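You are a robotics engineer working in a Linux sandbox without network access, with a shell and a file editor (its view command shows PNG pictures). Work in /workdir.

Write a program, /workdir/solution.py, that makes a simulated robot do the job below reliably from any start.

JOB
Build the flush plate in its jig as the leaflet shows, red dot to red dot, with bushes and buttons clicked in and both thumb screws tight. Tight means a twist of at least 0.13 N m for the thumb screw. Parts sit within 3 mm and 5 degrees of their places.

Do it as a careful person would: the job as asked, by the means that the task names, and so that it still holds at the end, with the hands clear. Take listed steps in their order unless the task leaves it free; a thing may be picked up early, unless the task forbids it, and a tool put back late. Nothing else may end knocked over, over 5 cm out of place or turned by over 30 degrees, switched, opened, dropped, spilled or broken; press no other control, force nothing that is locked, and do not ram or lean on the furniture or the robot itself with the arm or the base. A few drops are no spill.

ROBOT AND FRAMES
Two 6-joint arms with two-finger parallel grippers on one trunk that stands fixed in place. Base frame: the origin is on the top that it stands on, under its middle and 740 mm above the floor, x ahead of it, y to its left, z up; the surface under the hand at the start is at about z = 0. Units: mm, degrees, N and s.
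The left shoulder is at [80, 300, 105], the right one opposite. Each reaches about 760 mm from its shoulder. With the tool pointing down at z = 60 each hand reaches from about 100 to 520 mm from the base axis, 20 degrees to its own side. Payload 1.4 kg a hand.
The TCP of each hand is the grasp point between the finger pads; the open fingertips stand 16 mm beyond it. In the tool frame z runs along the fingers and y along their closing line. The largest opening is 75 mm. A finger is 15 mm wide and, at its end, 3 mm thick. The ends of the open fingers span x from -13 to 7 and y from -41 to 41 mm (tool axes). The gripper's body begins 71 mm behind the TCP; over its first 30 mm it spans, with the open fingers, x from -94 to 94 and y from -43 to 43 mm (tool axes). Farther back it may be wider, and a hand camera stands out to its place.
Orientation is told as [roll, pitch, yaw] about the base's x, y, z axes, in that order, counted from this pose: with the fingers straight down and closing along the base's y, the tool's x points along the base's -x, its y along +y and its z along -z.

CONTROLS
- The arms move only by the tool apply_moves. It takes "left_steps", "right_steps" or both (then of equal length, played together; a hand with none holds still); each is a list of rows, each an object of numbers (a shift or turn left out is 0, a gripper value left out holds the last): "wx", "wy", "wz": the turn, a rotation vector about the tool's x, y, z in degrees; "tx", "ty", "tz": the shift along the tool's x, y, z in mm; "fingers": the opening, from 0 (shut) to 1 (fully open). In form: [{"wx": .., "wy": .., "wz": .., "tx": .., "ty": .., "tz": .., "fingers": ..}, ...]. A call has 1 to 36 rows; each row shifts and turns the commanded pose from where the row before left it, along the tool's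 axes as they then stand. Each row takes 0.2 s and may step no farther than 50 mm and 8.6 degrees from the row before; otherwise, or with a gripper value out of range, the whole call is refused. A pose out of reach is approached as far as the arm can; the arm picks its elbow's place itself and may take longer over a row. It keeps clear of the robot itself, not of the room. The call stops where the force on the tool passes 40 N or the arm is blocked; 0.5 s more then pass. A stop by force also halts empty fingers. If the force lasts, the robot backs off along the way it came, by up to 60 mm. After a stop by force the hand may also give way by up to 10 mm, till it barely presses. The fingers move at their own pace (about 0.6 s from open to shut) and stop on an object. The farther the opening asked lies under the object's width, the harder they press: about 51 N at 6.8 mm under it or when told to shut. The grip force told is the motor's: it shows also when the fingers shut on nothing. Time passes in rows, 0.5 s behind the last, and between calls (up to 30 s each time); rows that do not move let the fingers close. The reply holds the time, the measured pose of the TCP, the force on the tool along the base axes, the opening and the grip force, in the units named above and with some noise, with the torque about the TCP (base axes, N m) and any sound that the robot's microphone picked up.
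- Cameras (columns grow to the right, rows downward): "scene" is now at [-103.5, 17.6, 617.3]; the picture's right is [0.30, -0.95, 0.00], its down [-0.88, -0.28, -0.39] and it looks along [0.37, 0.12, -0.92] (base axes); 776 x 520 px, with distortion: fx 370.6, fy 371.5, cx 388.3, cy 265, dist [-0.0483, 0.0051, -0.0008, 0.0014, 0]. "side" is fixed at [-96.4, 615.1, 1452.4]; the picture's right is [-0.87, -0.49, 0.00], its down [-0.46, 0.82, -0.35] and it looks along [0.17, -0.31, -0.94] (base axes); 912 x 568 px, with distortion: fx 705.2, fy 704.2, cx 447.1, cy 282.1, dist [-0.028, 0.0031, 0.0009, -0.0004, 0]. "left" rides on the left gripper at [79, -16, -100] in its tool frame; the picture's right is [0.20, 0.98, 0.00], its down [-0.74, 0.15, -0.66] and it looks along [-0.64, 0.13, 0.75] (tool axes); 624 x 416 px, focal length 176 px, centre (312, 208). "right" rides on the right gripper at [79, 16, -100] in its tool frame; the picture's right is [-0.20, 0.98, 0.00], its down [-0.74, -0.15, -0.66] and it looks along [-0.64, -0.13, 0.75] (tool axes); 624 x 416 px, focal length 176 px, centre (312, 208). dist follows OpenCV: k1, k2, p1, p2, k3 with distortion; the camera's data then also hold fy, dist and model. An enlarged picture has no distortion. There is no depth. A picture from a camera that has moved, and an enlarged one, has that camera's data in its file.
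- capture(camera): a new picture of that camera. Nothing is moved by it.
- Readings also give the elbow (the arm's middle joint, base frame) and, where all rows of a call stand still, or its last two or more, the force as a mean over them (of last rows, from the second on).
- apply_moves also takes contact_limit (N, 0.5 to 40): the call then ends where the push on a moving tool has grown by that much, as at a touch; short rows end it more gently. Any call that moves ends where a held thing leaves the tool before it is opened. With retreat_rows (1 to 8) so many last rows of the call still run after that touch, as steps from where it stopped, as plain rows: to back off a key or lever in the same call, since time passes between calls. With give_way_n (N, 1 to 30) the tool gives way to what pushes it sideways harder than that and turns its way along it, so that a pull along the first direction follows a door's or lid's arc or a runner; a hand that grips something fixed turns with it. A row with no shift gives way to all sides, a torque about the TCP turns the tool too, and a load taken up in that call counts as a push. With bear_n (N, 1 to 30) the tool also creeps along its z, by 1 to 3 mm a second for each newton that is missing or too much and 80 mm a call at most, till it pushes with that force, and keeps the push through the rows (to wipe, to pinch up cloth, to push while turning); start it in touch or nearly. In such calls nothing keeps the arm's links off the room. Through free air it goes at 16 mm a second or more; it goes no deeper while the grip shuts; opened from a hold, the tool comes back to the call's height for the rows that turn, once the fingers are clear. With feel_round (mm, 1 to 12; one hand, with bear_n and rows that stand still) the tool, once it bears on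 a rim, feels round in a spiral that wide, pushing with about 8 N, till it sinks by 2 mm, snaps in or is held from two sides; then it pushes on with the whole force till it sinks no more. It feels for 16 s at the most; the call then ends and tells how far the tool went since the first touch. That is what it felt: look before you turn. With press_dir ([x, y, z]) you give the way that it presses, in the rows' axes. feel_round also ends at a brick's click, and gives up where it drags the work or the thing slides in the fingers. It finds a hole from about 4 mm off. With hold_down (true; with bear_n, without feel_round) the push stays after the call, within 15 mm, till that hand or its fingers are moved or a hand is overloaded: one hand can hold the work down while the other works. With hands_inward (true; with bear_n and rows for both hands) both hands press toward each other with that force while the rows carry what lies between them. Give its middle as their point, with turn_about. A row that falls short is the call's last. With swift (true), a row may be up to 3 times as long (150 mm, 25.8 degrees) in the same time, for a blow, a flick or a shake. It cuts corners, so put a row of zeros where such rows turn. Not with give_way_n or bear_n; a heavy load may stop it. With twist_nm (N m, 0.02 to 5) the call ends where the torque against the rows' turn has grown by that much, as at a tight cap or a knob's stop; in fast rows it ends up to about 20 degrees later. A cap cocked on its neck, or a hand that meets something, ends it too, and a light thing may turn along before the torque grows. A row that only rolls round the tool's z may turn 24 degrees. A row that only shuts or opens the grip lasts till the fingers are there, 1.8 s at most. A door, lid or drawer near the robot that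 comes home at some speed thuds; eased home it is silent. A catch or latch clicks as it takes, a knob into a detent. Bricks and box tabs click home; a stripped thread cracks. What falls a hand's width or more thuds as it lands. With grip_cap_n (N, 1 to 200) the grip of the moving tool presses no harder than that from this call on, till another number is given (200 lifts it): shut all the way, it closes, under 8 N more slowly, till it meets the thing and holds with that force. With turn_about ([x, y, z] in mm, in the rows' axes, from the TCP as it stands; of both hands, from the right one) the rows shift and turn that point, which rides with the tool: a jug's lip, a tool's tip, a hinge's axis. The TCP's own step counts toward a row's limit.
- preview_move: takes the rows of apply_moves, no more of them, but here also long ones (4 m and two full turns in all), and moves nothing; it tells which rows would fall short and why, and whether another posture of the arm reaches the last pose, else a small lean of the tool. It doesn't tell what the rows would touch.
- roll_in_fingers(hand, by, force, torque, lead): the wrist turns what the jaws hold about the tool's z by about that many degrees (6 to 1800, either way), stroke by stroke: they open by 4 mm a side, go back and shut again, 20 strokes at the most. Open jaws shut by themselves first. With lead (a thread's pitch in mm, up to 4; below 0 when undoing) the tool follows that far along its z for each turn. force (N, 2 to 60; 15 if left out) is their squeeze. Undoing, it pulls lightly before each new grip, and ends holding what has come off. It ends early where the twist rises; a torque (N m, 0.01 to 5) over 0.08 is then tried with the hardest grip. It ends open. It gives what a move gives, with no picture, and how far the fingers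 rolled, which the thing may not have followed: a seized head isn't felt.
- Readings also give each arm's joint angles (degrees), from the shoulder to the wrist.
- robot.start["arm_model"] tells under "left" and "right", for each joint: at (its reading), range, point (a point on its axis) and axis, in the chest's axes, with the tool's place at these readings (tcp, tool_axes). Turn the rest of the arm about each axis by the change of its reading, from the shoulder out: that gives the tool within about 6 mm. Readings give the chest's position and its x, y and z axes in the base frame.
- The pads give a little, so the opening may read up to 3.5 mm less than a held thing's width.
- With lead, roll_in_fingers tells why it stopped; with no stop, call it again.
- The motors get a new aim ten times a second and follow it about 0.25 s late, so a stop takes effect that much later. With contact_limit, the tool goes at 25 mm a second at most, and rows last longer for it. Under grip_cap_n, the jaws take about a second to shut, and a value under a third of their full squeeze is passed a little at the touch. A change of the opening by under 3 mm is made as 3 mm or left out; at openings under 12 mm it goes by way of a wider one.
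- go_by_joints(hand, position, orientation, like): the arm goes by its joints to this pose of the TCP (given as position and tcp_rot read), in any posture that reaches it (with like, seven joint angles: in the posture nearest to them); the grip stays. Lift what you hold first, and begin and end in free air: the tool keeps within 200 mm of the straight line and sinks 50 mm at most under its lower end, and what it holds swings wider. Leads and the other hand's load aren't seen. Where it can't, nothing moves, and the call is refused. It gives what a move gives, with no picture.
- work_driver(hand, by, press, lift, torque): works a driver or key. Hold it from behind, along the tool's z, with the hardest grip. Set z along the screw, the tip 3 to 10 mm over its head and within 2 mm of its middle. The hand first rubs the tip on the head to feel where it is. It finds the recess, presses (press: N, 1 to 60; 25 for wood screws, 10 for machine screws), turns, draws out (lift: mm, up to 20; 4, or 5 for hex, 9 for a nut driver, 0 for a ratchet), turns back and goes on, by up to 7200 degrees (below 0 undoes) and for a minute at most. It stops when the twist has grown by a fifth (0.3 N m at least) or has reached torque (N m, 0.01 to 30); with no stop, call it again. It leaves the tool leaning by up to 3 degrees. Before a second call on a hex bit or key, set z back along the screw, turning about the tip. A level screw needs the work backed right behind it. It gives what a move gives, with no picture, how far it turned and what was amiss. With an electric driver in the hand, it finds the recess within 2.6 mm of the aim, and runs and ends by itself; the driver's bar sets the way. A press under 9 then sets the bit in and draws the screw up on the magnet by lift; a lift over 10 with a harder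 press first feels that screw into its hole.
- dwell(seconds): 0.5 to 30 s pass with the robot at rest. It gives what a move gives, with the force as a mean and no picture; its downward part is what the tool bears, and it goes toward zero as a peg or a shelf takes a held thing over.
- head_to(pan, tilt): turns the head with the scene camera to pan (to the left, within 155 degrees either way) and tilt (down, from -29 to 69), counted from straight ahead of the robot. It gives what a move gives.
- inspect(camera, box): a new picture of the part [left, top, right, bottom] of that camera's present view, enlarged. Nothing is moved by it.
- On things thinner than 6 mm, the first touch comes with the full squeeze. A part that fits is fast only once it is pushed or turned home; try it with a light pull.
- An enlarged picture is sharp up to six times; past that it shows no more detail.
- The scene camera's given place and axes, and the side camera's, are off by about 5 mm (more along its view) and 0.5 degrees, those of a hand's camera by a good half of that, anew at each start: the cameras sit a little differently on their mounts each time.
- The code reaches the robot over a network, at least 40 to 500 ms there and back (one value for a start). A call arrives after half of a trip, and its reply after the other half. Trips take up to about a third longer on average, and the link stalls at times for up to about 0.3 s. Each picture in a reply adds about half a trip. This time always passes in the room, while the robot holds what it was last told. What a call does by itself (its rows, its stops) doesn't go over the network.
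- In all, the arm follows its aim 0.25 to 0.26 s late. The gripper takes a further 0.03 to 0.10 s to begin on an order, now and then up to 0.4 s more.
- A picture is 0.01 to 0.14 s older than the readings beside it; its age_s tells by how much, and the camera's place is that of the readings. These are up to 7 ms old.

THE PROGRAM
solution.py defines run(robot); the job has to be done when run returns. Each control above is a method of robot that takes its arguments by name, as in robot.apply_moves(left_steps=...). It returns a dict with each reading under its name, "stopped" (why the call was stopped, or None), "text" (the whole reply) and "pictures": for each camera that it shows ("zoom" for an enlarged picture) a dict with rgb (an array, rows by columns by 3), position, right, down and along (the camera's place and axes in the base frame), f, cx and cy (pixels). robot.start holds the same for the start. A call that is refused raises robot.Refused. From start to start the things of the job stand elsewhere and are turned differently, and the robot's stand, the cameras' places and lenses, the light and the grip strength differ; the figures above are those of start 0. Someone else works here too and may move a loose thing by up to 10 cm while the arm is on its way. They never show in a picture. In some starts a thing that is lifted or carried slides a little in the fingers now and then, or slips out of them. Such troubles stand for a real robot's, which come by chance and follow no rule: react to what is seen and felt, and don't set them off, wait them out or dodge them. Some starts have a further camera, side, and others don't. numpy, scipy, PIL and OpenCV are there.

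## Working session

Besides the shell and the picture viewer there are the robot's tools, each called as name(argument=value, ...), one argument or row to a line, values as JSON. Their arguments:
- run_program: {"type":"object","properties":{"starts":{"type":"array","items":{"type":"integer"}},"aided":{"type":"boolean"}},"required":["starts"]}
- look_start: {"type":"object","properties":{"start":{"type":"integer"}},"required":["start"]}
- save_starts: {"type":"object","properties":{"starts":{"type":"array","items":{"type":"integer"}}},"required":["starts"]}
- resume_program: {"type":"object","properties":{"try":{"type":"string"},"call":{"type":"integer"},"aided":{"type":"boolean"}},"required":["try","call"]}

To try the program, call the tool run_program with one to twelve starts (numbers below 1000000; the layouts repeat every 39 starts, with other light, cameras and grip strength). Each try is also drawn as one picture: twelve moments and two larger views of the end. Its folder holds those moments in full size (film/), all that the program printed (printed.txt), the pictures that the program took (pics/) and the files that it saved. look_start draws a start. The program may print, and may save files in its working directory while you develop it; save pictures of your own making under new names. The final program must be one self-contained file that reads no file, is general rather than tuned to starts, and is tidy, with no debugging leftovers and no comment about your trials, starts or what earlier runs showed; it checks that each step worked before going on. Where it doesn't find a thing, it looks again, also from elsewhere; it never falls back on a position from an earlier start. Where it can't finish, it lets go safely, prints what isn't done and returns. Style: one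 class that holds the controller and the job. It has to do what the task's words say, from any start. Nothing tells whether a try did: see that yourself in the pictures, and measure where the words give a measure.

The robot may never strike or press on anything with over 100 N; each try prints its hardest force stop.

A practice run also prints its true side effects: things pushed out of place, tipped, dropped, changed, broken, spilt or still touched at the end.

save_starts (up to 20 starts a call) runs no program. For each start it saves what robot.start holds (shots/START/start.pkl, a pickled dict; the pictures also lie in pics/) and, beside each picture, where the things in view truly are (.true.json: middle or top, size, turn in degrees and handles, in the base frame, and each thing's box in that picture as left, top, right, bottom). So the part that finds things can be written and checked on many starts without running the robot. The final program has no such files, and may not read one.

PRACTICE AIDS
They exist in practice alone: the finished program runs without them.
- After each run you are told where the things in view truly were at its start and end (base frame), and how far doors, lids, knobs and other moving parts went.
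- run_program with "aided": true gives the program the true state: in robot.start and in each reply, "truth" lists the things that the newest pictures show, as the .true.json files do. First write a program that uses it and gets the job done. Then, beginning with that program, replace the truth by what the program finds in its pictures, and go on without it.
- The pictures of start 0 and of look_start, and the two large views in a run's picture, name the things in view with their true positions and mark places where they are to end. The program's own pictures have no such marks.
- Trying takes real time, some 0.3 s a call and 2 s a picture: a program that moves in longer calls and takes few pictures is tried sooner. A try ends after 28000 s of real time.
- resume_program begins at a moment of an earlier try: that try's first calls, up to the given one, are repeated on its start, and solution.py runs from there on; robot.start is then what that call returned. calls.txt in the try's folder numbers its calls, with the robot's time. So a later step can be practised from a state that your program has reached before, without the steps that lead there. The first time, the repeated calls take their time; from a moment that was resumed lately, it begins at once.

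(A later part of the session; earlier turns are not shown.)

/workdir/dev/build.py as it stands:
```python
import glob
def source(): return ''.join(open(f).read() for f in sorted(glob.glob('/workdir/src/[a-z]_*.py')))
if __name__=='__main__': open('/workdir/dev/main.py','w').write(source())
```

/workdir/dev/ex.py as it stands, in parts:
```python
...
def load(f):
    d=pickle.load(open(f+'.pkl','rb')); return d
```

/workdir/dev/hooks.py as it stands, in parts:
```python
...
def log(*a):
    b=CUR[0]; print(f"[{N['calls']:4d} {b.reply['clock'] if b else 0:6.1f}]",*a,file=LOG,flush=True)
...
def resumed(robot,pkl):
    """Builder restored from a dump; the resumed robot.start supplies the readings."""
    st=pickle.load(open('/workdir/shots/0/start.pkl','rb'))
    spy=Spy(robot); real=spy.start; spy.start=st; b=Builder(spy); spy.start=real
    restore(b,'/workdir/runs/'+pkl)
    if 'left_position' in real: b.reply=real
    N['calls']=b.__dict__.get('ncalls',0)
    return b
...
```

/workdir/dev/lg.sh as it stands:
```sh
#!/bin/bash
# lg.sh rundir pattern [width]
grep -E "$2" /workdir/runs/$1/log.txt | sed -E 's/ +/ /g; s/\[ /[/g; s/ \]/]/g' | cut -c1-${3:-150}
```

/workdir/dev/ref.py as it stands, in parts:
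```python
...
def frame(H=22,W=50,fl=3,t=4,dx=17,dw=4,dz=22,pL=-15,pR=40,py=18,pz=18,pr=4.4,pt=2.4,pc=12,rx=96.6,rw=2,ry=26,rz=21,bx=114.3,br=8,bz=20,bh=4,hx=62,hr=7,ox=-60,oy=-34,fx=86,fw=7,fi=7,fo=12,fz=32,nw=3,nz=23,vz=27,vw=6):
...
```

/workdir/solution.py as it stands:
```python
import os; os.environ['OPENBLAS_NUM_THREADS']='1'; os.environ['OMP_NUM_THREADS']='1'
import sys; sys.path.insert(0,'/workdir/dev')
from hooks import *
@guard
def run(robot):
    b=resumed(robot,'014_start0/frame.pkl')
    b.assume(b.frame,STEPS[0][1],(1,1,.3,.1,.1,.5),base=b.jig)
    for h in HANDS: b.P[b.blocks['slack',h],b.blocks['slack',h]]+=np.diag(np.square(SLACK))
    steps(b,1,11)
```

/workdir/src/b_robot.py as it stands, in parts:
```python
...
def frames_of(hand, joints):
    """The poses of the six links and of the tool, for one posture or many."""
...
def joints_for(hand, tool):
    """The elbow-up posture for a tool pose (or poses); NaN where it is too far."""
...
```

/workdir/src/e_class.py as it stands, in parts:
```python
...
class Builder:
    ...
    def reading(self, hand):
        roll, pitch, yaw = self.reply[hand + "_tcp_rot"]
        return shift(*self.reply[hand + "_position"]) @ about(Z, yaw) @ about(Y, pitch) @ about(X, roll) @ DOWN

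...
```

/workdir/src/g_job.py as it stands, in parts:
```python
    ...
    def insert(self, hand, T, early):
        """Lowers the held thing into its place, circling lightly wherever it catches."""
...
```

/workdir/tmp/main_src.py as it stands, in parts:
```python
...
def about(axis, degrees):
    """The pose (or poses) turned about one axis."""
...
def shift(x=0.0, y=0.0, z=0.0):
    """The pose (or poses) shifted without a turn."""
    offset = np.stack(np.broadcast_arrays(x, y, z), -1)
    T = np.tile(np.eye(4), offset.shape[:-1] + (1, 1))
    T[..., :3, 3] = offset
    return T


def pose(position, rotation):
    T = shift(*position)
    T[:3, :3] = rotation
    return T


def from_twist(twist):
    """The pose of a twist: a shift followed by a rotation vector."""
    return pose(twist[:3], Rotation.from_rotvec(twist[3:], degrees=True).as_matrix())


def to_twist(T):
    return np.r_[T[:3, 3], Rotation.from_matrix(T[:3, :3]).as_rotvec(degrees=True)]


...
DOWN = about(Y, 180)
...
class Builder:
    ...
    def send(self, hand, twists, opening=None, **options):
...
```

View /workdir/v/a.png

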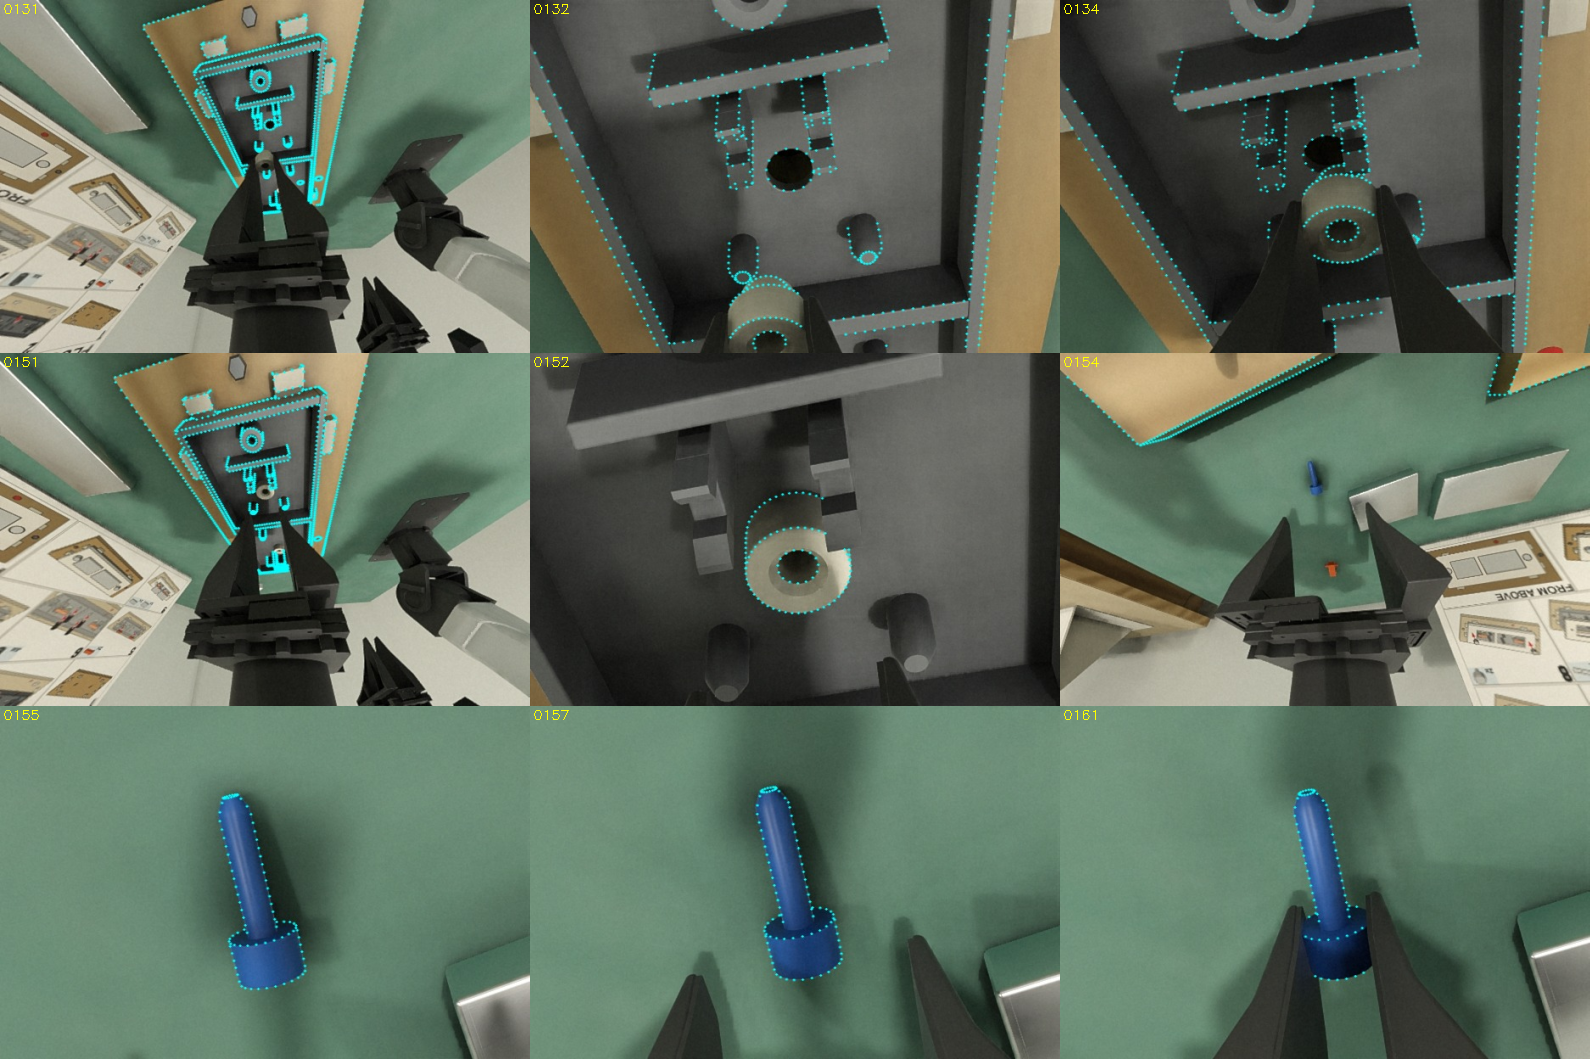

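```bash
cd /workdir/tmp; cat > ../dev/p3.py <<'EOF'
import sys,glob; sys.path.insert(0,'/workdir/dev')
from hooks import *
def records(run):
    f=open(f'/workdir/runs/{run}/rec.pkl','rb'); out=[]
    try:
        while True: out.append(pickle.load(f))
    except EOFError: return out
def rd(r,h):
    a,b,c=r[h+'_tcp_rot']; return shift(*r[h+'_position'])@about(Z,c)@about(Y,b)@about(X,a)@DOWN
if __name__=='__main__':
  run,h,n0,lo,hi=sys.argv[1],sys.argv[2],*map(int,sys.argv[3:6])
  cmd=None
  np.set_printoptions(precision=2)
  for n,(k,kw,r) in enumerate(records(run),n0+1):
    if 'left_position' not in r: continue
    if cmd is None: cmd=rd(r,h)
    elif h+'_steps' in kw:
        for row in kw[h+'_steps']: cmd=cmd@from_twist(np.array([row.get(x,0) for x in('tx','ty','tz','wx','wy','wz')]))
        q=joints_for(h,rd(r,h))
        if lo<=n<=hi: print(n,len(kw[h+'_steps']),q.round(1),'lead',joints_for(h,cmd)-q,(cmd[:3,3]-rd(r,h)[:3,3]).round(1),r[h+'_force'],[v for a,v in r.items() if 'reach' in a or 'short' in a])
        if r['stopped']: print(r['stopped']); cmd=rd(r,h)
EOF
python ../dev/p3.py 022_start0 right 87 117 162
```

```text
118 17 [ 19.5   8.3 104.5  59.3   7.9  51.7] lead [ 0.05  0.02 -0.46  0.29  0.65  0.35] [0.5 2.4 1.8] [-3.0, 0.1, -0.2] []
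121 4 [ 19.1   9.5 113.1  49.3   8.2  52.2] lead [-0.23  0.16 -0.15  0.17  0.7   0.07] [-0.3  0.7 -0.3] [0.0, 0.2, 0.9] []
123 1 [ 19.    9.1 113.7  49.3   7.6  51.1] lead [-0.4  -0.48 -0.23  0.36  0.52 -0.08] [ 0.4 -0.5  3.3] [4.1, 0.7, -0.7] []
124 1 [ 18.9   8.8 113.7  49.2   7.9  51.3] lead [-0.43 -0.34 -0.77  0.5   0.8   0.36] [2.6 0.7 4.8] [0.6, 0.7, -2.5] []
125 4 [ 18.8  10.2 115.2  46.    8.   51.3] lead [-0.3  -0.09 -0.03  0.28  0.82  0.36] [-0.9  0.4  0.4] [-4.5, -1.2, -0.5] []
126 1 [ 18.9  10.  115.4  46.2   8.3  51.6] lead [-0.16 -0.52 -0.25  0.65  0.52  0.06] [-0.8  0.4  3.5] [1.4, 0.9, -1.9] []
127 1 [ 19.   10.  115.4  46.2   8.2  51.6] lead [-0.22 -0.53 -0.23  0.59  0.6   0.1 ] [-0.6  0.4  3.5] [0.1, 1.2, -0.5] []
128 1 [ 18.8   8.9 112.7  49.9   8.3  51.6] lead [-0.07 -0.59 -0.48  0.53  0.58  0.07] [0.6 1.6 4.9] [-1.3, -0.5, -2.3] []
130 11 [61.9 55.5 27.3 83.4  6.1 27.2] lead [-0.11  0.79 -2.22  3.65  0.05 -0.39] [-4.2 -8.9  2.3] [2.2, 4.6, 0.4] []
133 5 [62.4 48.7 46.4 72.9  6.8 26.6] lead [-0.16  0.53 -0.04 -0.17  0.65 -0.08] [-0.3  0.7 -4. ] [0.0, -2.6, 2.9] []
135 1 [62.2 48.7 46.7 72.6  6.8 26.7] lead [-0.1   1.54  2.09 -3.84  0.94  0.22] [  1.9   7.4 -21.1] [2.4, 4.7, 11.6] []
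136 1 [62.2 47.7 48.6 71.1  6.8 26.6] lead [ 0.12  3.83  1.45 -5.71  1.29  0.37] [  3.1  15.7 -36.5] [1.9, 2.0, 15.4] []
137 1 [62.4 51.3 48.5 67.4  7.1 26.9] lead [-0.08  2.72  0.49 -3.65  1.32  0.16] [  1.9  10.4 -23.9] [-0.4, -1.4, 11.3] []
138 1 [62.2 50.9 48.9 67.1  7.  26.8] lead [-0.07  1.21  0.75 -2.16  1.4  -0.26] [ -1.1   5.9 -12.8] [0.8, 1.0, 5.9] []
139 1 [62.4 50.4 50.1 66.2  7.1 26.7] lead [-0.27  1.74  1.61 -3.46  1.36 -0.22] [  1.1   6.  -20.8] [2.7, 5.2, 13.5] []
140 1 [62.2 49.6 51.6 65.   7.1 26.9] lead [-0.08  3.24  0.77 -3.1   0.94  0.17] [  0.9   6.  -29.5] [0.5, 0.6, 11.7] []
141 1 [62.2 49.7 51.5 65.1  7.1 26.8] lead [-0.13  3.24  2.23 -4.64  0.72 -0.35] [  1.6   5.5 -35.9] [-1.0, -2.0, 12.2] []
142 1 [62.4 48.8 53.3 63.7  7.1 26.8] lead [-0.24  4.54  2.07 -5.24  0.65 -0.37] [  3.    5.7 -45.7] [-2.9, -5.9, 16.0] []
143 1 [62.3 48.4 54.1 63.   7.  26.7] lead [-0.16  5.54  2.93 -6.85  0.74 -0.32] [  2.3   6.7 -57.6] [0.3, -0.1, 21.1] []
144 1 [62.2 47.9 55.2 62.1  7.1 26.8] lead [-0.07  7.04  3.13 -8.24  0.68 -0.19] [  2.6   8.2 -70.6] [-1.4, -2.6, 24.9] []
145 1 [62.3 47.6 56.  61.4  7.1 26.7] lead [-0.09  8.7   3.36 -9.99  0.73 -0.15] [  3.6   9.9 -84.9] [-2.4, -3.9, 28.6] []
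146 1 [62.3 48.3 56.  61.3  7.  26.7] lead [ -0.12   9.89   3.69 -12.19   0.74   0.22] [  5.5  12.5 -96.1] [-4.1, -8.0, 32.2] []
147 2 [62.3 47.4 55.2 62.6  7.  26.7] lead [-0.06  0.66  5.94 -5.94  0.86  0.34] [ -2.4  -0.7 -31.5] [1.8, 2.2, 5.5] []
stopped in row 1 (right hand): the arm was blocked (hand on something outside); the commanded pose is now the measured one
148 1 [62.3 47.4 55.2 62.6  7.  26.8] lead [ 0.01  0.01  0.01  0.05 -0.07 -0.1 ] [-0.1 -0.3 -0.2] [-0.1, 0.9, 5.6] []
149 1 [62.3 47.3 55.3 62.   6.8 26.7] lead [-0.01  0.16 -0.18  0.64  0.11 -0.  ] [-1.2 -1.8 -0.7] [2.2, 2.4, 4.6] []
150 4 [62.3 50.4 41.8 73.5  6.8 26.7] lead [ 0.01 -0.34 -1.48  1.58  0.16  0.03] [-1.2 -1.3  9.1] [-3.4, -6.6, -3.2] []
153 16 [ 21.4  30.4  77.6  66.9   1.8 -29.4] lead [-0.44 -1.02 -1.08  1.57 -0.03 -0.1 ] [ 0.1 -3.2 11.4] [3.6, 1.6, 1.5] []
156 4 [ 21.3  30.5  85.8  59.3   0.2 -29.9] lead [-0.45 -0.61 -0.71  1.38  0.03  0.14] [-0.2 -3.3  7.1] [1.1, -0.1, 1.8] []
158 4 [ 21.3  31.5  88.   56.6   0.1 -30.2] lead [-0.25 -0.51 -0.6   1.22 -0.15  0.2 ] [-0.3 -2.5  5.9] [4.1, 1.4, 1.1] []
159 1 [ 21.3  31.9  87.7  56.7  -0.1 -30.2] lead [-0.28 -0.95 -0.37  1.11  0.01  0.23] [-0.5 -2.3  7.8] [2.1, 1.6, 1.2] []
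160 1 [ 21.5  30.7  86.3  59.4  -0.2 -30.2] lead [-0.45 -1.35 -1.39  1.86  0.31  0.2 ] [ 1.7 -1.7 14.7] [4.6, 1.2, 0.0] []
```

```bash
cd /workdir/tmp; cat > ../dev/p4.py <<'EOF'
import sys,glob; sys.path.insert(0,'/workdir/dev')
from p3 import *
last=None; br={}
for n,(k,kw,r) in enumerate(records(sys.argv[1]),88):
    if 'left_position' in r: last=r
    elif kw['camera']!='scene':
        h=kw['camera']; p=list(r['pictures'].values())[0]
        u,_,vt=np.linalg.svd(np.c_[p['right'],p['down'],p['along']])
        B=inv(rd(last,h))@pose(p['position'],u@vt)
        if k=='capture': br.setdefault(h,B); print(n,h,to_twist(B@inv(br[h])).round(2).tolist(),list(r))
EOF
python ../dev/p4.py 022_start0; python - <<'EOF'
import sys; sys.path.insert(0,'/workdir/dev')
from p3 import *
R=records('022_start0'); cmd=rd(R[128-88][2],'right')
for row in R[130-88][1]['right_steps']:
    cmd=cmd@from_twist(np.array([row.get(x,0) for x in('tx','ty','tz','wx','wy','wz')])); print(joints_for('right',cmd))
print(R[130-88][2])
EOF
```

```text
89 left [0.0, 0.0, -0.0, 0.0, -0.0, -0.0] ['stopped', 'taken', 'pictures']
101 left [-0.82, 0.17, 0.13, 0.01, -0.01, -0.08] ['stopped', 'taken', 'pictures']
115 left [-1.01, 0.06, 0.02, -0.03, -0.05, -0.0] ['stopped', 'taken', 'pictures']
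119 right [0.0, 0.0, 0.0, 0.0, 0.0, -0.0] ['stopped', 'taken', 'pictures']
131 right [0.53, -0.28, 0.63, -0.01, 0.14, 0.05] ['stopped', 'taken', 'pictures']
151 right [-0.38, 0.29, -0.34, -0.03, -0.03, -0.07] ['stopped', 'taken', 'pictures']
154 right [0.66, -0.45, 0.03, 0.09, -0.0, 0.01] ['stopped', 'taken', 'pictures']
[ 20.3  11.2 109.4  51.2   7.9  50.5]
[ 23.5  14.6 103.1  53.8   7.7  48.7]
[28.3 19.8 93.8 57.8  7.5 45.9]
[33.1 24.9 84.4 61.7  7.3 43.2]
[37.8 30.1 75.  65.6  7.1 40.5]
[42.6 35.2 65.6 69.5  6.9 37.7]
[47.4 40.4 56.2 73.5  6.7 35. ]
[52.2 45.5 46.8 77.4  6.5 32.3]
[57.  50.6 37.4 81.3  6.3 29.5]
[60.2 54.1 31.2 83.9  6.2 27.7]
[61.7 55.8 28.1 85.2  6.1 26.8]
{'stopped': None, 'clock': 179.4, 'left_position': [126.3, 453.0, 165.2], 'left_tcp_rot': [2.1, -24.1, 59.1], 'left_force': [0.1, -0.2, 1.7], 'left_moment': [0.03, 0.0, -0.03], 'left_grip_width': 26.7, 'left_grip_force': 0.1, 'left_joint angles': [-65.6, -34.8, 0.0, 120.0, 70.7, 89.5, -5.9], 'left_elbow': [5.9, 181.0, 322.0], 'right_position': [294.4, 133.7, 101.3], 'right_tcp_rot': [-1.1, -15.1, 90.0], 'right_force': [2.2, 4.6, 0.4], 'right_moment': [0.18, -0.06, 0.09], 'right_grip_width': 16.6, 'right_grip_force': 50.3, 'right_joint angles': [61.9, 55.5, 0.0, 27.3, 83.4, 84.0, -27.2], 'right_elbow': [171.9, -91.0, 255.0], "right joints allow a turn about the tool's z of": [10.0, -90.0], 'chest position': [0.1, 0.1, 105.0], 'chest axes': [[1.0, 0.0, 0.0], [0.0, 1.0, 0.0], [0.0, 0.0, 1.0]], 'head pan, tilt': [-50.0, 58.0], 'pictures': {}}
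```

```bash
cd /workdir; cat dev/head.txt - > solution.py <<'EOF'
@guard
def run(robot):
    b=resumed(robot,'014_start0/frame.pkl'); h='right'; np.set_printoptions(precision=2)
    cmd=joints_for(h,b.reading(h))
    def go(q,n):
        nonlocal cmd
        P=frames_of(h,np.linspace(cmd,q,n+1))[6]; b.send(h,[to_twist(x) for x in inv(P[:-1])@P[1:]]); cmd=np.array(q,float)
        m=joints_for(h,b.reading(h)); log('Q',n,cmd,'lead',cmd-m,b.reply[h+'_force'],b.reply[h+'_moment'])
    go([0,20,80,70,0,0],14)
    for j4 in (78,82,85,88,91,85,78): go([0,20,80,j4,0,0],2)
    for q in ([0,45,45,75,0,0],[0,52,35,75,0,0],[0,56,28,75,0,0],[0,60,22,75,0,0],[0,56,28,75,0,0],[0,56,28,80,0,0],[0,56,28,85,0,0],[0,56,28,80,0,0],[0,45,45,75,0,0]): go(q,4)
    go([-20,10,105,52,0,0],10); go([20,56,28,85,0,0],11); go([20,56,28,85,0,0],5); go([20,50,40,75,0,0],4)
EOF
```

```text
(no output)
```

resume_program(
  try="014_start0",
  call=87,
)

```text
start 0: the program ran to its end; ended at 165 s after 21 calls; force stops 0; side effects: none; picture: runs/023_start0/film.png
truly, at the start (base frame, mm): back frame middle [219.0, 504.0, 16.0], turned 118.0 degrees; face plate middle [494.0, 569.0, 7.0], turned 56.0 degrees; blue push rod middle [393.0, -145.0, 5.0], turned 85.0 degrees; rocker middle [54.0, -149.0, 5.0], turned -70.0 degrees; green push rod middle [213.0, -129.0, 21.0], turned 71.0 degrees; rocker middle [574.0, -177.0, 5.0], turned 170.0 degrees; spring middle [289.0, -40.0, 45.0], turned -90.0 degrees; spring middle [289.0, -80.0, 45.0], turned -90.0 degrees; spring middle [289.0, -120.0, 45.0], turned -90.0 degrees; spring middle [289.0, -160.0, 45.0], turned -90.0 degrees; guide bush middle [422.0, 271.0, 9.0], turned -48.0 degrees; thumb screw middle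 [169.0, -257.0, 11.0], turned 120.0 degrees; large button middle [467.0, 41.0, 8.0], turned -93.0 degrees; guide bush middle [356.0, -215.0, 9.0], turned 65.0 degrees; thumb screw middle [211.0, -327.0, 11.0], turned 93.0 degrees; small button middle [450.0, -74.0, 8.0], turned 94.0 degrees
truly, at the end (base frame, mm): back frame middle [295.0, 180.0, 34.0], turned -90.0 degrees; face plate middle [494.0, 569.0, 7.0], turned 56.0 degrees; blue push rod middle [393.0, -145.0, 5.0], turned 85.0 degrees; rocker middle [54.0, -149.0, 5.0], turned -70.0 degrees; green push rod middle [213.0, -129.0, 21.0], turned 71.0 degrees; rocker middle [574.0, -177.0, 5.0], turned 170.0 degrees; spring middle [289.0, -40.0, 45.0], turned -90.0 degrees; spring middle [289.0, -80.0, 45.0], turned -90.0 degrees; spring middle [289.0, -120.0, 45.0], turned -90.0 degrees; spring middle [289.0, -160.0, 45.0], turned -90.0 degrees; guide bush middle [422.0, 271.0, 9.0], turned -48.0 degrees; thumb screw middle [169.0, -257.0, 11.0], turned 120.0 degrees; large button middle [467.0, 41.0, 8.0], turned -93.0 degrees; guide bush middle [356.0, -215.0, 9.0], turned 65.0 degrees; thumb screw middle [211.0, -327.0, 11.0], turned 93.0 degrees; small button middle [450.0, -74.0, 8.0], turned 94.0 degrees
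cpu 1 calls 108
```

```bash
cd /workdir; dev/lg.sh $(ls runs | tail -1) 'Q|reach|stop' 170 | cut -d' ' -f3-
```

```text
Q 14 [0. 20. 80. 70. 0. 0.] lead [-0.21 0.53 -0.85 0.83 0.33 0.7] [-4.5, -0.2, -2.8] [0.03, -0.03, 0.0]
Q 2 [0. 20. 80. 78. 0. 0.] lead [-0.17 0.15 -0.33 0.59 0.31 0.27] [2.3, -0.7, 1.5] [-0.03, -0.03, -0.02]
Q 2 [0. 20. 80. 82. 0. 0.] lead [-0.28 0.14 -0.4 0.36 0.49 0.28] [-2.3, 0.4, -2.1] [0.04, -0.04, 0.0]
Q 2 [0. 20. 80. 85. 0. 0.] lead [-0.27 0.19 -0.45 0.66 0.48 0.27] [-0.8, 0.3, -1.3] [0.01, -0.05, -0.02]
Q 2 [0. 20. 80. 88. 0. 0.] lead [-0.37 0.2 -0.57 1.66 0.46 0.36] [6.3, -1.4, 1.2] [-0.01, -0.11, 0.04]
apply r 2 -> [348.8 -300.3 134.3] F [0.9 -0.5 1.5] w 75.0 0.0 {'right hand out of reach, approached as far as the arm can': 'row 1 (row 1: joint 4 at its end (
Q 2 [0. 20. 80. 91. 0. 0.] lead [-0.12 0.28 -0.84 4.76 0.37 0.22] [0.9, -0.5, 1.5] [-0.02, -0.17, 0.0]
Q 2 [0. 20. 80. 85. 0. 0.] lead [-0.31 0.26 -1.06 3.19 0.49 0.21] [2.4, -0.6, 1.5] [0.05, 0.07, 0.05]
Q 2 [0. 20. 80. 78. 0. 0.] lead [-0.24 0.33 -1.19 3.46 0.39 -0.06] [3.6, 0.0, 1.6] [0.05, 0.05, -0.01]
Q 4 [0. 45. 45. 75. 0. 0.] lead [-0.16 0.52 -0.44 2.62 0.39 -0.04] [-8.9, -0.4, -4.0] [-0.01, -0.06, 0.01]
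Q 4 [0. 52. 35. 75. 0. 0.] lead [-0.24 0.03 0.96 2.02 0.38 -0.06] [-0.6, 0.6, -1.9] [0.0, -0.03, 0.05]
Q 4 [0. 56. 28. 75. 0. 0.] lead [-0.18 0.08 0.31 2.11 0.45 -0.11] [-1.4, 0.5, 0.2] [0.02, 0.01, 0.01]
Q 4 [0. 60. 22. 75. 0. 0.] lead [-0.06 -3.67 2.99 -1.72 0.35 -0.14] [-14.1, 0.5, -5.2] [-0.02, 0.02, -0.04]
Q 4 [0. 56. 28. 75. 0. 0.] lead [-0.22 -0.71 2.16 1.16 0.43 -0.16] [7.7, -0.6, 2.8] [0.01, 0.06, 0.03]
Q 4 [0. 56. 28. 80. 0. 0.] lead [-0.19 -0.98 2.79 1.99 0.36 -0.1] [4.9, -0.2, 0.9] [-0.01, -0.08, 0.0]
Q 4 [0. 56. 28. 85. 0. 0.] lead [-0.3 -0.54 1.72 6.32 0.6 -0.] [-6.9, 0.0, -3.9] [0.04, -0.55, -0.06]
Q 4 [0. 56. 28. 80. 0. 0.] lead [-0.25 -1.16 3. 2.55 0.52 0.05] [0.3, 0.5, 0.0] [0.03, -0.15, 0.03]
Q 4 [0. 45. 45. 75. 0. 0.] lead [-0.4 -0.1 0.82 1.88 0.6 -0.] [11.1, 0.1, 3.8] [-0.02, 0.05, 0.03]
Q 10 [-20. 10. 105. 52. 0. 0.] lead [-0.7 -0.82 -0.13 3.35 -0.27 0.1] [5.4, -0.6, 0.9] [-0.02, 0.06, 0.0]
Q 11 [20. 56. 28. 85. 0. 0.] lead [0.14 0.52 -0.65 5.23 1.06 -0.13] [-12.2, -3.5, -4.6] [0.12, -0.39, 0.08]
Q 5 [20. 56. 28. 85. 0. 0.] lead [0.01 0.08 -0.12 5.44 1.07 -0.11] [-6.1, -2.2, -3.5] [0.17, -0.35, 0.01]
Q 4 [20. 50. 40. 75. 0. 0.] lead [0.1 -0.52 0.93 1.59 1.24 -0.19] [10.6, 2.8, 2.7] [-0.03, 0.07, 0.03]
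```

```bash
cd /workdir; ls; wc -l src/*.py dev/*.py; cat src/a_head.py src/b_robot.py
```

```text
dev
pics
runs
shots
solution.py
src
start0
tmp
v
   148 src/a_head.py
   115 src/b_robot.py
   172 src/c_parts.py
   188 src/d_vision.py
   377 src/e_class.py
   267 src/f_move.py
   183 src/g_job.py
    47 dev/ba.py
     3 dev/build.py
   121 dev/ex.py
   106 dev/hooks.py
    13 dev/lay.py
    12 dev/mont.py
    13 dev/p1.py
    11 dev/p2.py
    21 dev/p3.py
    10 dev/p4.py
    68 dev/ref.py
    13 dev/t1.py
    10 dev/t10.py
     5 dev/t11.py
    13 dev/t2.py
    15 dev/t3.py
    25 dev/t4.py
    29 dev/t5.py
    28 dev/t6.py
    25 dev/t7.py
    54 dev/t8.py
    29 dev/t9.py
   182 dev/vis.py
  2303 total
"""Builds the flush plate in its jig with a two-armed robot.

Every part has a solid model. The models are fitted to the edges in the
pictures, and one Kalman filter keeps the poses of the parts together with the
errors of the arms and the cameras. Grasps and paths are planned against a
height map of what has been found. Lengths are in mm, angles in degrees, and a
pose is a 4 x 4 matrix.
"""
from itertools import product
from types import SimpleNamespace

import cv2
import numpy as np
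from numpy.linalg import cholesky, inv, norm
from scipy.ndimage import gaussian_filter1d
from scipy.spatial import ConvexHull
from scipy.spatial.transform import Rotation

X, Y, Z = 0, 1, 2


# Poses

def about(axis, degrees):
    """The pose (or poses) turned about one axis."""
    angle = np.radians(np.asarray(degrees, float))
    i, j = (axis + 1) % 3, (axis + 2) % 3
    T = np.tile(np.eye(4), angle.shape + (1, 1))
    T[..., i, i] = T[..., j, j] = np.cos(angle)
    T[..., j, i], T[..., i, j] = np.sin(angle), -np.sin(angle)
    return T


def shift(x=0.0, y=0.0, z=0.0):
    """The pose (or poses) shifted without a turn."""
    offset = np.stack(np.broadcast_arrays(x, y, z), -1)
    T = np.tile(np.eye(4), offset.shape[:-1] + (1, 1))
    T[..., :3, 3] = offset
    return T


def pose(position, rotation):
    T = shift(*position)
    T[:3, :3] = rotation
    return T


def from_twist(twist):
    """The pose of a twist: a shift followed by a rotation vector."""
    return pose(twist[:3], Rotation.from_rotvec(twist[3:], degrees=True).as_matrix())


def to_twist(T):
    return np.r_[T[:3, 3], Rotation.from_matrix(T[:3, :3]).as_rotvec(degrees=True)]


def adjoint(T):
    """Carries a small twist from the frame T into the frame that T is given in."""
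    R = T[:3, :3]
    return np.block([[R, np.radians(np.cross(T[:3, 3], R.T).T)], [np.zeros((3, 3)), R]])


def carry(T, points):
    """The points (n x 3) under the pose or poses T."""
    return np.asarray(points, float) @ np.swapaxes(T[..., :3, :3], -1, -2) + T[..., None, :3, 3]


def from_segment(points, start, end):
    """Distances of points from the line segment between start and end."""
    line = end - start
    share = np.clip(((points - start) * line).sum(-1) / (line * line).sum(-1), 0, 1)
    return norm(points - start - share[..., None] * line, axis=-1)


# Solid models: unions of convex solids, each given by its corners

def box(x0, x1, y0, y1, z0, z1):
    return np.array(list(product((x0, x1), (y0, y1), (z0, z1))), float)


def lathe(profile, x=0.0, y=0.0, sides=24):
    """A round solid about a vertical axis, from (radius, height) pairs."""
    angle = np.arange(sides) * 2 * np.pi / sides
    ring = np.c_[np.cos(angle), np.sin(angle), 0 * angle] * 2 / (1 + np.cos(np.pi / sides))
    return np.vstack([radius * ring + (x, y, z) for radius, z in profile])


def capsule(start, end, radius):
    corners = np.array([c for c in product((-1, 0, 1), repeat=3) if any(c)])
    ball = radius * corners / norm(corners, axis=1)[:, None]
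    return np.vstack([ball + start, ball + end])


def planes_of(solid):
    planes = ConvexHull(solid).equations
    return planes[np.unique(np.round(planes, 3) + 0.0, axis=0, return_index=True)[1]]


def model_of(solids, rings=(), step=4.0):
    """Samples the edges of the solids and of level circles (x, y, z, radius).

    An edge sample holds its point, its direction, the normals of its two
    faces, whether it is sharp, and its weight.
    """
    rows = []
    for solid in solids:
        hull = ConvexHull(solid)
        for i, k in product(range(len(hull.neighbors)), range(3)):
            j = hull.neighbors[i, k]
            one, other = hull.equations[[i, j], :3]
            if j > i and one @ other < 0.9999:
                a, b = solid[np.delete(hull.simplices[i], k)]
                length = norm(b - a)
                count = max(1, round(length / step))
                tail = np.r_[(b - a) / length, one, other, one @ other < 0.85, min(1, length / step)]
                rows += [np.r_[a + (b - a) * (n + 0.5) / count, tail] for n in range(count)]
    edges = np.array(rows)
    hulls = [planes_of(solid) for solid in solids]
    for hull, (one, other) in product(hulls, ((6, 9), (9, 6))):
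        probe = edges[:, :3] + 0.2 * edges[:, one:one + 3] - 0.1 * edges[:, other:other + 3]
        edges = edges[(probe @ hull[:, :3].T + hull[:, 3]).max(1) > 0]
    rows = list(edges)
    for x, y, z, radius in rings:
        for a in np.linspace(0, 2 * np.pi, max(12, round(2 * np.pi * radius / step)), endpoint=False):
            c, s = np.cos(a), np.sin(a)
            rows.append(np.r_[x + radius * c, y + radius * s, z, -s, c, 0, 0, 0, 1, 0, 0, 1, 1, 1])
    corners = np.vstack(solids)
    middle = (corners.min(0) + corners.max(0)) / 2
    return SimpleNamespace(solids=solids, hulls=hulls, edges=np.array(rows), corners=corners,
                           middle=middle, radius=norm(corners - middle, axis=1).max())


def hidden(points, eye, hulls):
    """Which points lie behind one of the hulls, as seen from the eye."""
    result = np.zeros(len(points), bool)
    for hull in hulls:
        near = points @ hull[:, :3].T + hull[:, 3] + 0.15
        far = hull[:, :3] @ eye + hull[:, 3] + 0.15
        if (far < 0).all():
            continue
        with np.errstate(divide="ignore", invalid="ignore"):
            crossing = near / (near - far)
        enter = np.where((near > 0) & (far <= 0), crossing, 0).max(1)
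        leave = np.where((near <= 0) & (far > 0), crossing, 1).min(1)
        result |= (enter < leave) & ~((near > 0) & (far > 0)).any(1)
    return result


# The robot

HANDS = ("left", "right")
OTHER = {"left": "right", "right": "left"}
SIDE = {"left": 1, "right": -1}
BASE = {hand: np.array([60.0, 300.0 * side, 105.0]) for hand, side in SIDE.items()}
DOWN = about(Y, 180)
TOOL = DOWN @ shift(44, 0, 166.2)
# Each joint: its place in the link before it, its axis, and its angle at zero.
JOINTS = (((0, 0, 0), Z, 0), ((20, 0, 0), Y, 0), ((0, 0, 264), Y, -90),
          ((245, 0, 60), Y, -90), ((0, 0, -74), X, 0), ((0, 0, 0), Z, 0))
LIMITS = np.array([(-146, 146), (-88, 118), (20, 175), (-88, 88), (-88, 88), (-118, 118)], float)
DRAG = np.array([0.13, 0.3, 0.25, 0.27, 0.32, 0.3])
MAST = np.array([(0, 0, 0), (-155, 0, 600)], float)
FULL_OPENING = 75.0
FINGER_TIP = 14.3
# A finger's sections: z, the x of its slanted back, and the y of its two faces.
FINGER = ((FINGER_TIP, -5.1, 0.1, 2.9), (-2.1, -19, 0.1, 5.45), (-13.8, -29.7, 0.9, 7.6),
          (-36.1, -49.5, 2.2, 16.7), (-68, -82, 3.5, 26))
PALM = box(-94, 12, -48, 48, -130, -68)
# Balls (x, y, z, radius) that enclose the open hand, its camera and the wrist.
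HAND_BALLS = np.array([(5, 44, -5, 15), (5, -44, -5, 15), (-9, 46, -57, 29), (-9, -46, -57, 29),
                       (-66, 29, -76, 42), (-66, -29, -76, 42), (-10, 0, -95, 46),
                       (82, -17, -116, 26), (-48, 0, -168, 50)], float)


def frames_of(hand, joints):
    """The poses of the six links and of the tool, for one posture or many."""
    T, frames = shift(*BASE[hand]), []
    for n, (place, axis, zero) in enumerate(JOINTS):
        T = T @ shift(*place) @ about(axis, joints[..., n] + zero)
        frames.append(T)
    return frames + [T @ TOOL]


def joints_for(hand, tool):
    """The elbow-up posture for a tool pose (or poses); NaN where it is too far."""
    wrist = tool @ inv(TOOL)
    x, y, z = np.moveaxis(wrist[..., :3, 3] - BASE[hand], -1, 0)
    swing = np.degrees(np.arctan2(y, x))
    R = about(Z, -swing) @ wrist
    pitch = np.arctan2(R[..., 0, 2], R[..., 2, 2])
    out, up = np.hypot(x, y) - 20 + 74 * np.sin(pitch), z + 74 * np.cos(pitch)
    span = np.hypot(out, up)
    cosine = (264 ** 2 + span ** 2 - 245 ** 2 - 60 ** 2) / (2 * 264 * span)
    lean = np.arctan2(out, up) - np.arccos(np.where(np.abs(cosine) < 1, cosine, np.nan))
    forearm = np.arctan2(264 * np.cos(lean) - up, out - 264 * np.sin(lean)) + np.arctan2(60, 245)
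    rest = (lean, forearm - lean + np.pi / 2, pitch - forearm + np.pi / 2,
            -np.arcsin(np.clip(R[..., 1, 2], -1, 1)), np.arctan2(R[..., 1, 0], R[..., 1, 1]))
    return np.stack([swing, *np.degrees(rest)], -1)


def finger_lines(side, opening):
    """A finger's corners, by section from the tip back, by back or front edge, by face."""
    return np.array([[[(x, side * (opening / 2 + y), z) for y in (inner, outer)] for x in (back, 6.3)]
                     for z, back, inner, outer in FINGER])


def fingers_of(opening):
    """The solids of both fingers, those at the tips first."""
    return [finger_lines(side, opening)[n:n + 2].reshape(-1, 3) for n in range(4) for side in (1, -1)]


def camera_housing(hand):
    return box(50, 108, -16 * SIDE[hand] - 22, -16 * SIDE[hand] + 22, -135, -85)


def finger_points(opening):
    """Points that cover the outlines of both fingers, closest together at the tips."""
    points = []
    for side, face in product((1, -1), (0, 0.5, 1)):
        lines = finger_lines(side, opening)
        outline = lines[:, :, 0] * (1 - face) + lines[:, :, 1] * face
        points.append(np.linspace(*outline[0], 5))
        for n in range(2 if face == 0.5 else 0, 4):
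            points += list(np.linspace(outline[n], outline[n + 1], (7, 5, 7, 8)[n])[1:])
    return np.vstack(points)


def body_points(hand):
    """Points that cover the edges of the palm and of the camera's housing."""
    return model_of([PALM, camera_housing(hand)], step=14).edges[:, :3]


def balls_of(hand, frames):
    """The centres and radii of balls that enclose the hand, the forearm and the upper arm."""
    shoulder, elbow, wrist = (frame[..., None, :3, 3] for frame in frames[1:4])
    share = np.linspace(0, 1, 5)[:, None]
    centres = (carry(frames[6], HAND_BALLS[:, :3] * (1, SIDE[hand], 1)),
               wrist + share * (elbow - wrist), elbow + share[1:4] * (shoulder - elbow))
    return np.concatenate(centres, -2), np.r_[HAND_BALLS[:, 3], 45, 42, 42, 50, 55, 45, 40, 40]


def arm_solids(hand, joints):
    """Solids that generously cover an arm without its fingers."""
    frames = frames_of(hand, joints)
    shoulder, elbow, wrist, hub = (frame[:3, 3] for frame in frames[1:5])
    foot = BASE[hand] * (1, 1, 0)
    return [box(-38, 38, -103, 103, 0, 4) + foot, lathe([(46, 0), (50, 125)], *foot[:2], 12),
            capsule(shoulder, elbow, 48), capsule(elbow, elbow + 0.25 * (wrist - elbow), 66),
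            capsule(elbow, wrist, 52), capsule(wrist, hub, 50),
            carry(frames[6], box(-100, 15, -60, 60, -170, -64)), carry(frames[6], camera_housing(hand))]


def own_clearance(hand, frames, centres, radii):
    """How far the hand keeps from its own arm, and the whole arm from the mast."""
    n = len(HAND_BALLS)
    beyond = np.abs(centres[..., :n, :] - BASE[hand] * (1, 1, 0) + (13.5, 0, 0)) - (19, 65, 55)
    base = norm(np.maximum(beyond, 0), axis=-1) - 29.5
    upper_arm = from_segment(centres[..., :n, :], *(f[..., None, :3, 3] for f in frames[1:3])) - 36
    foot = from_segment(centres, np.array([0, 0, -20.0]), np.array([0, 0, 41.0])) - 51
    mast = np.minimum(from_segment(centres, *MAST) - 30, foot)
    return np.minimum((np.minimum(base, upper_arm) - radii[:n]).min(-1), (mast - radii).min(-1))
```

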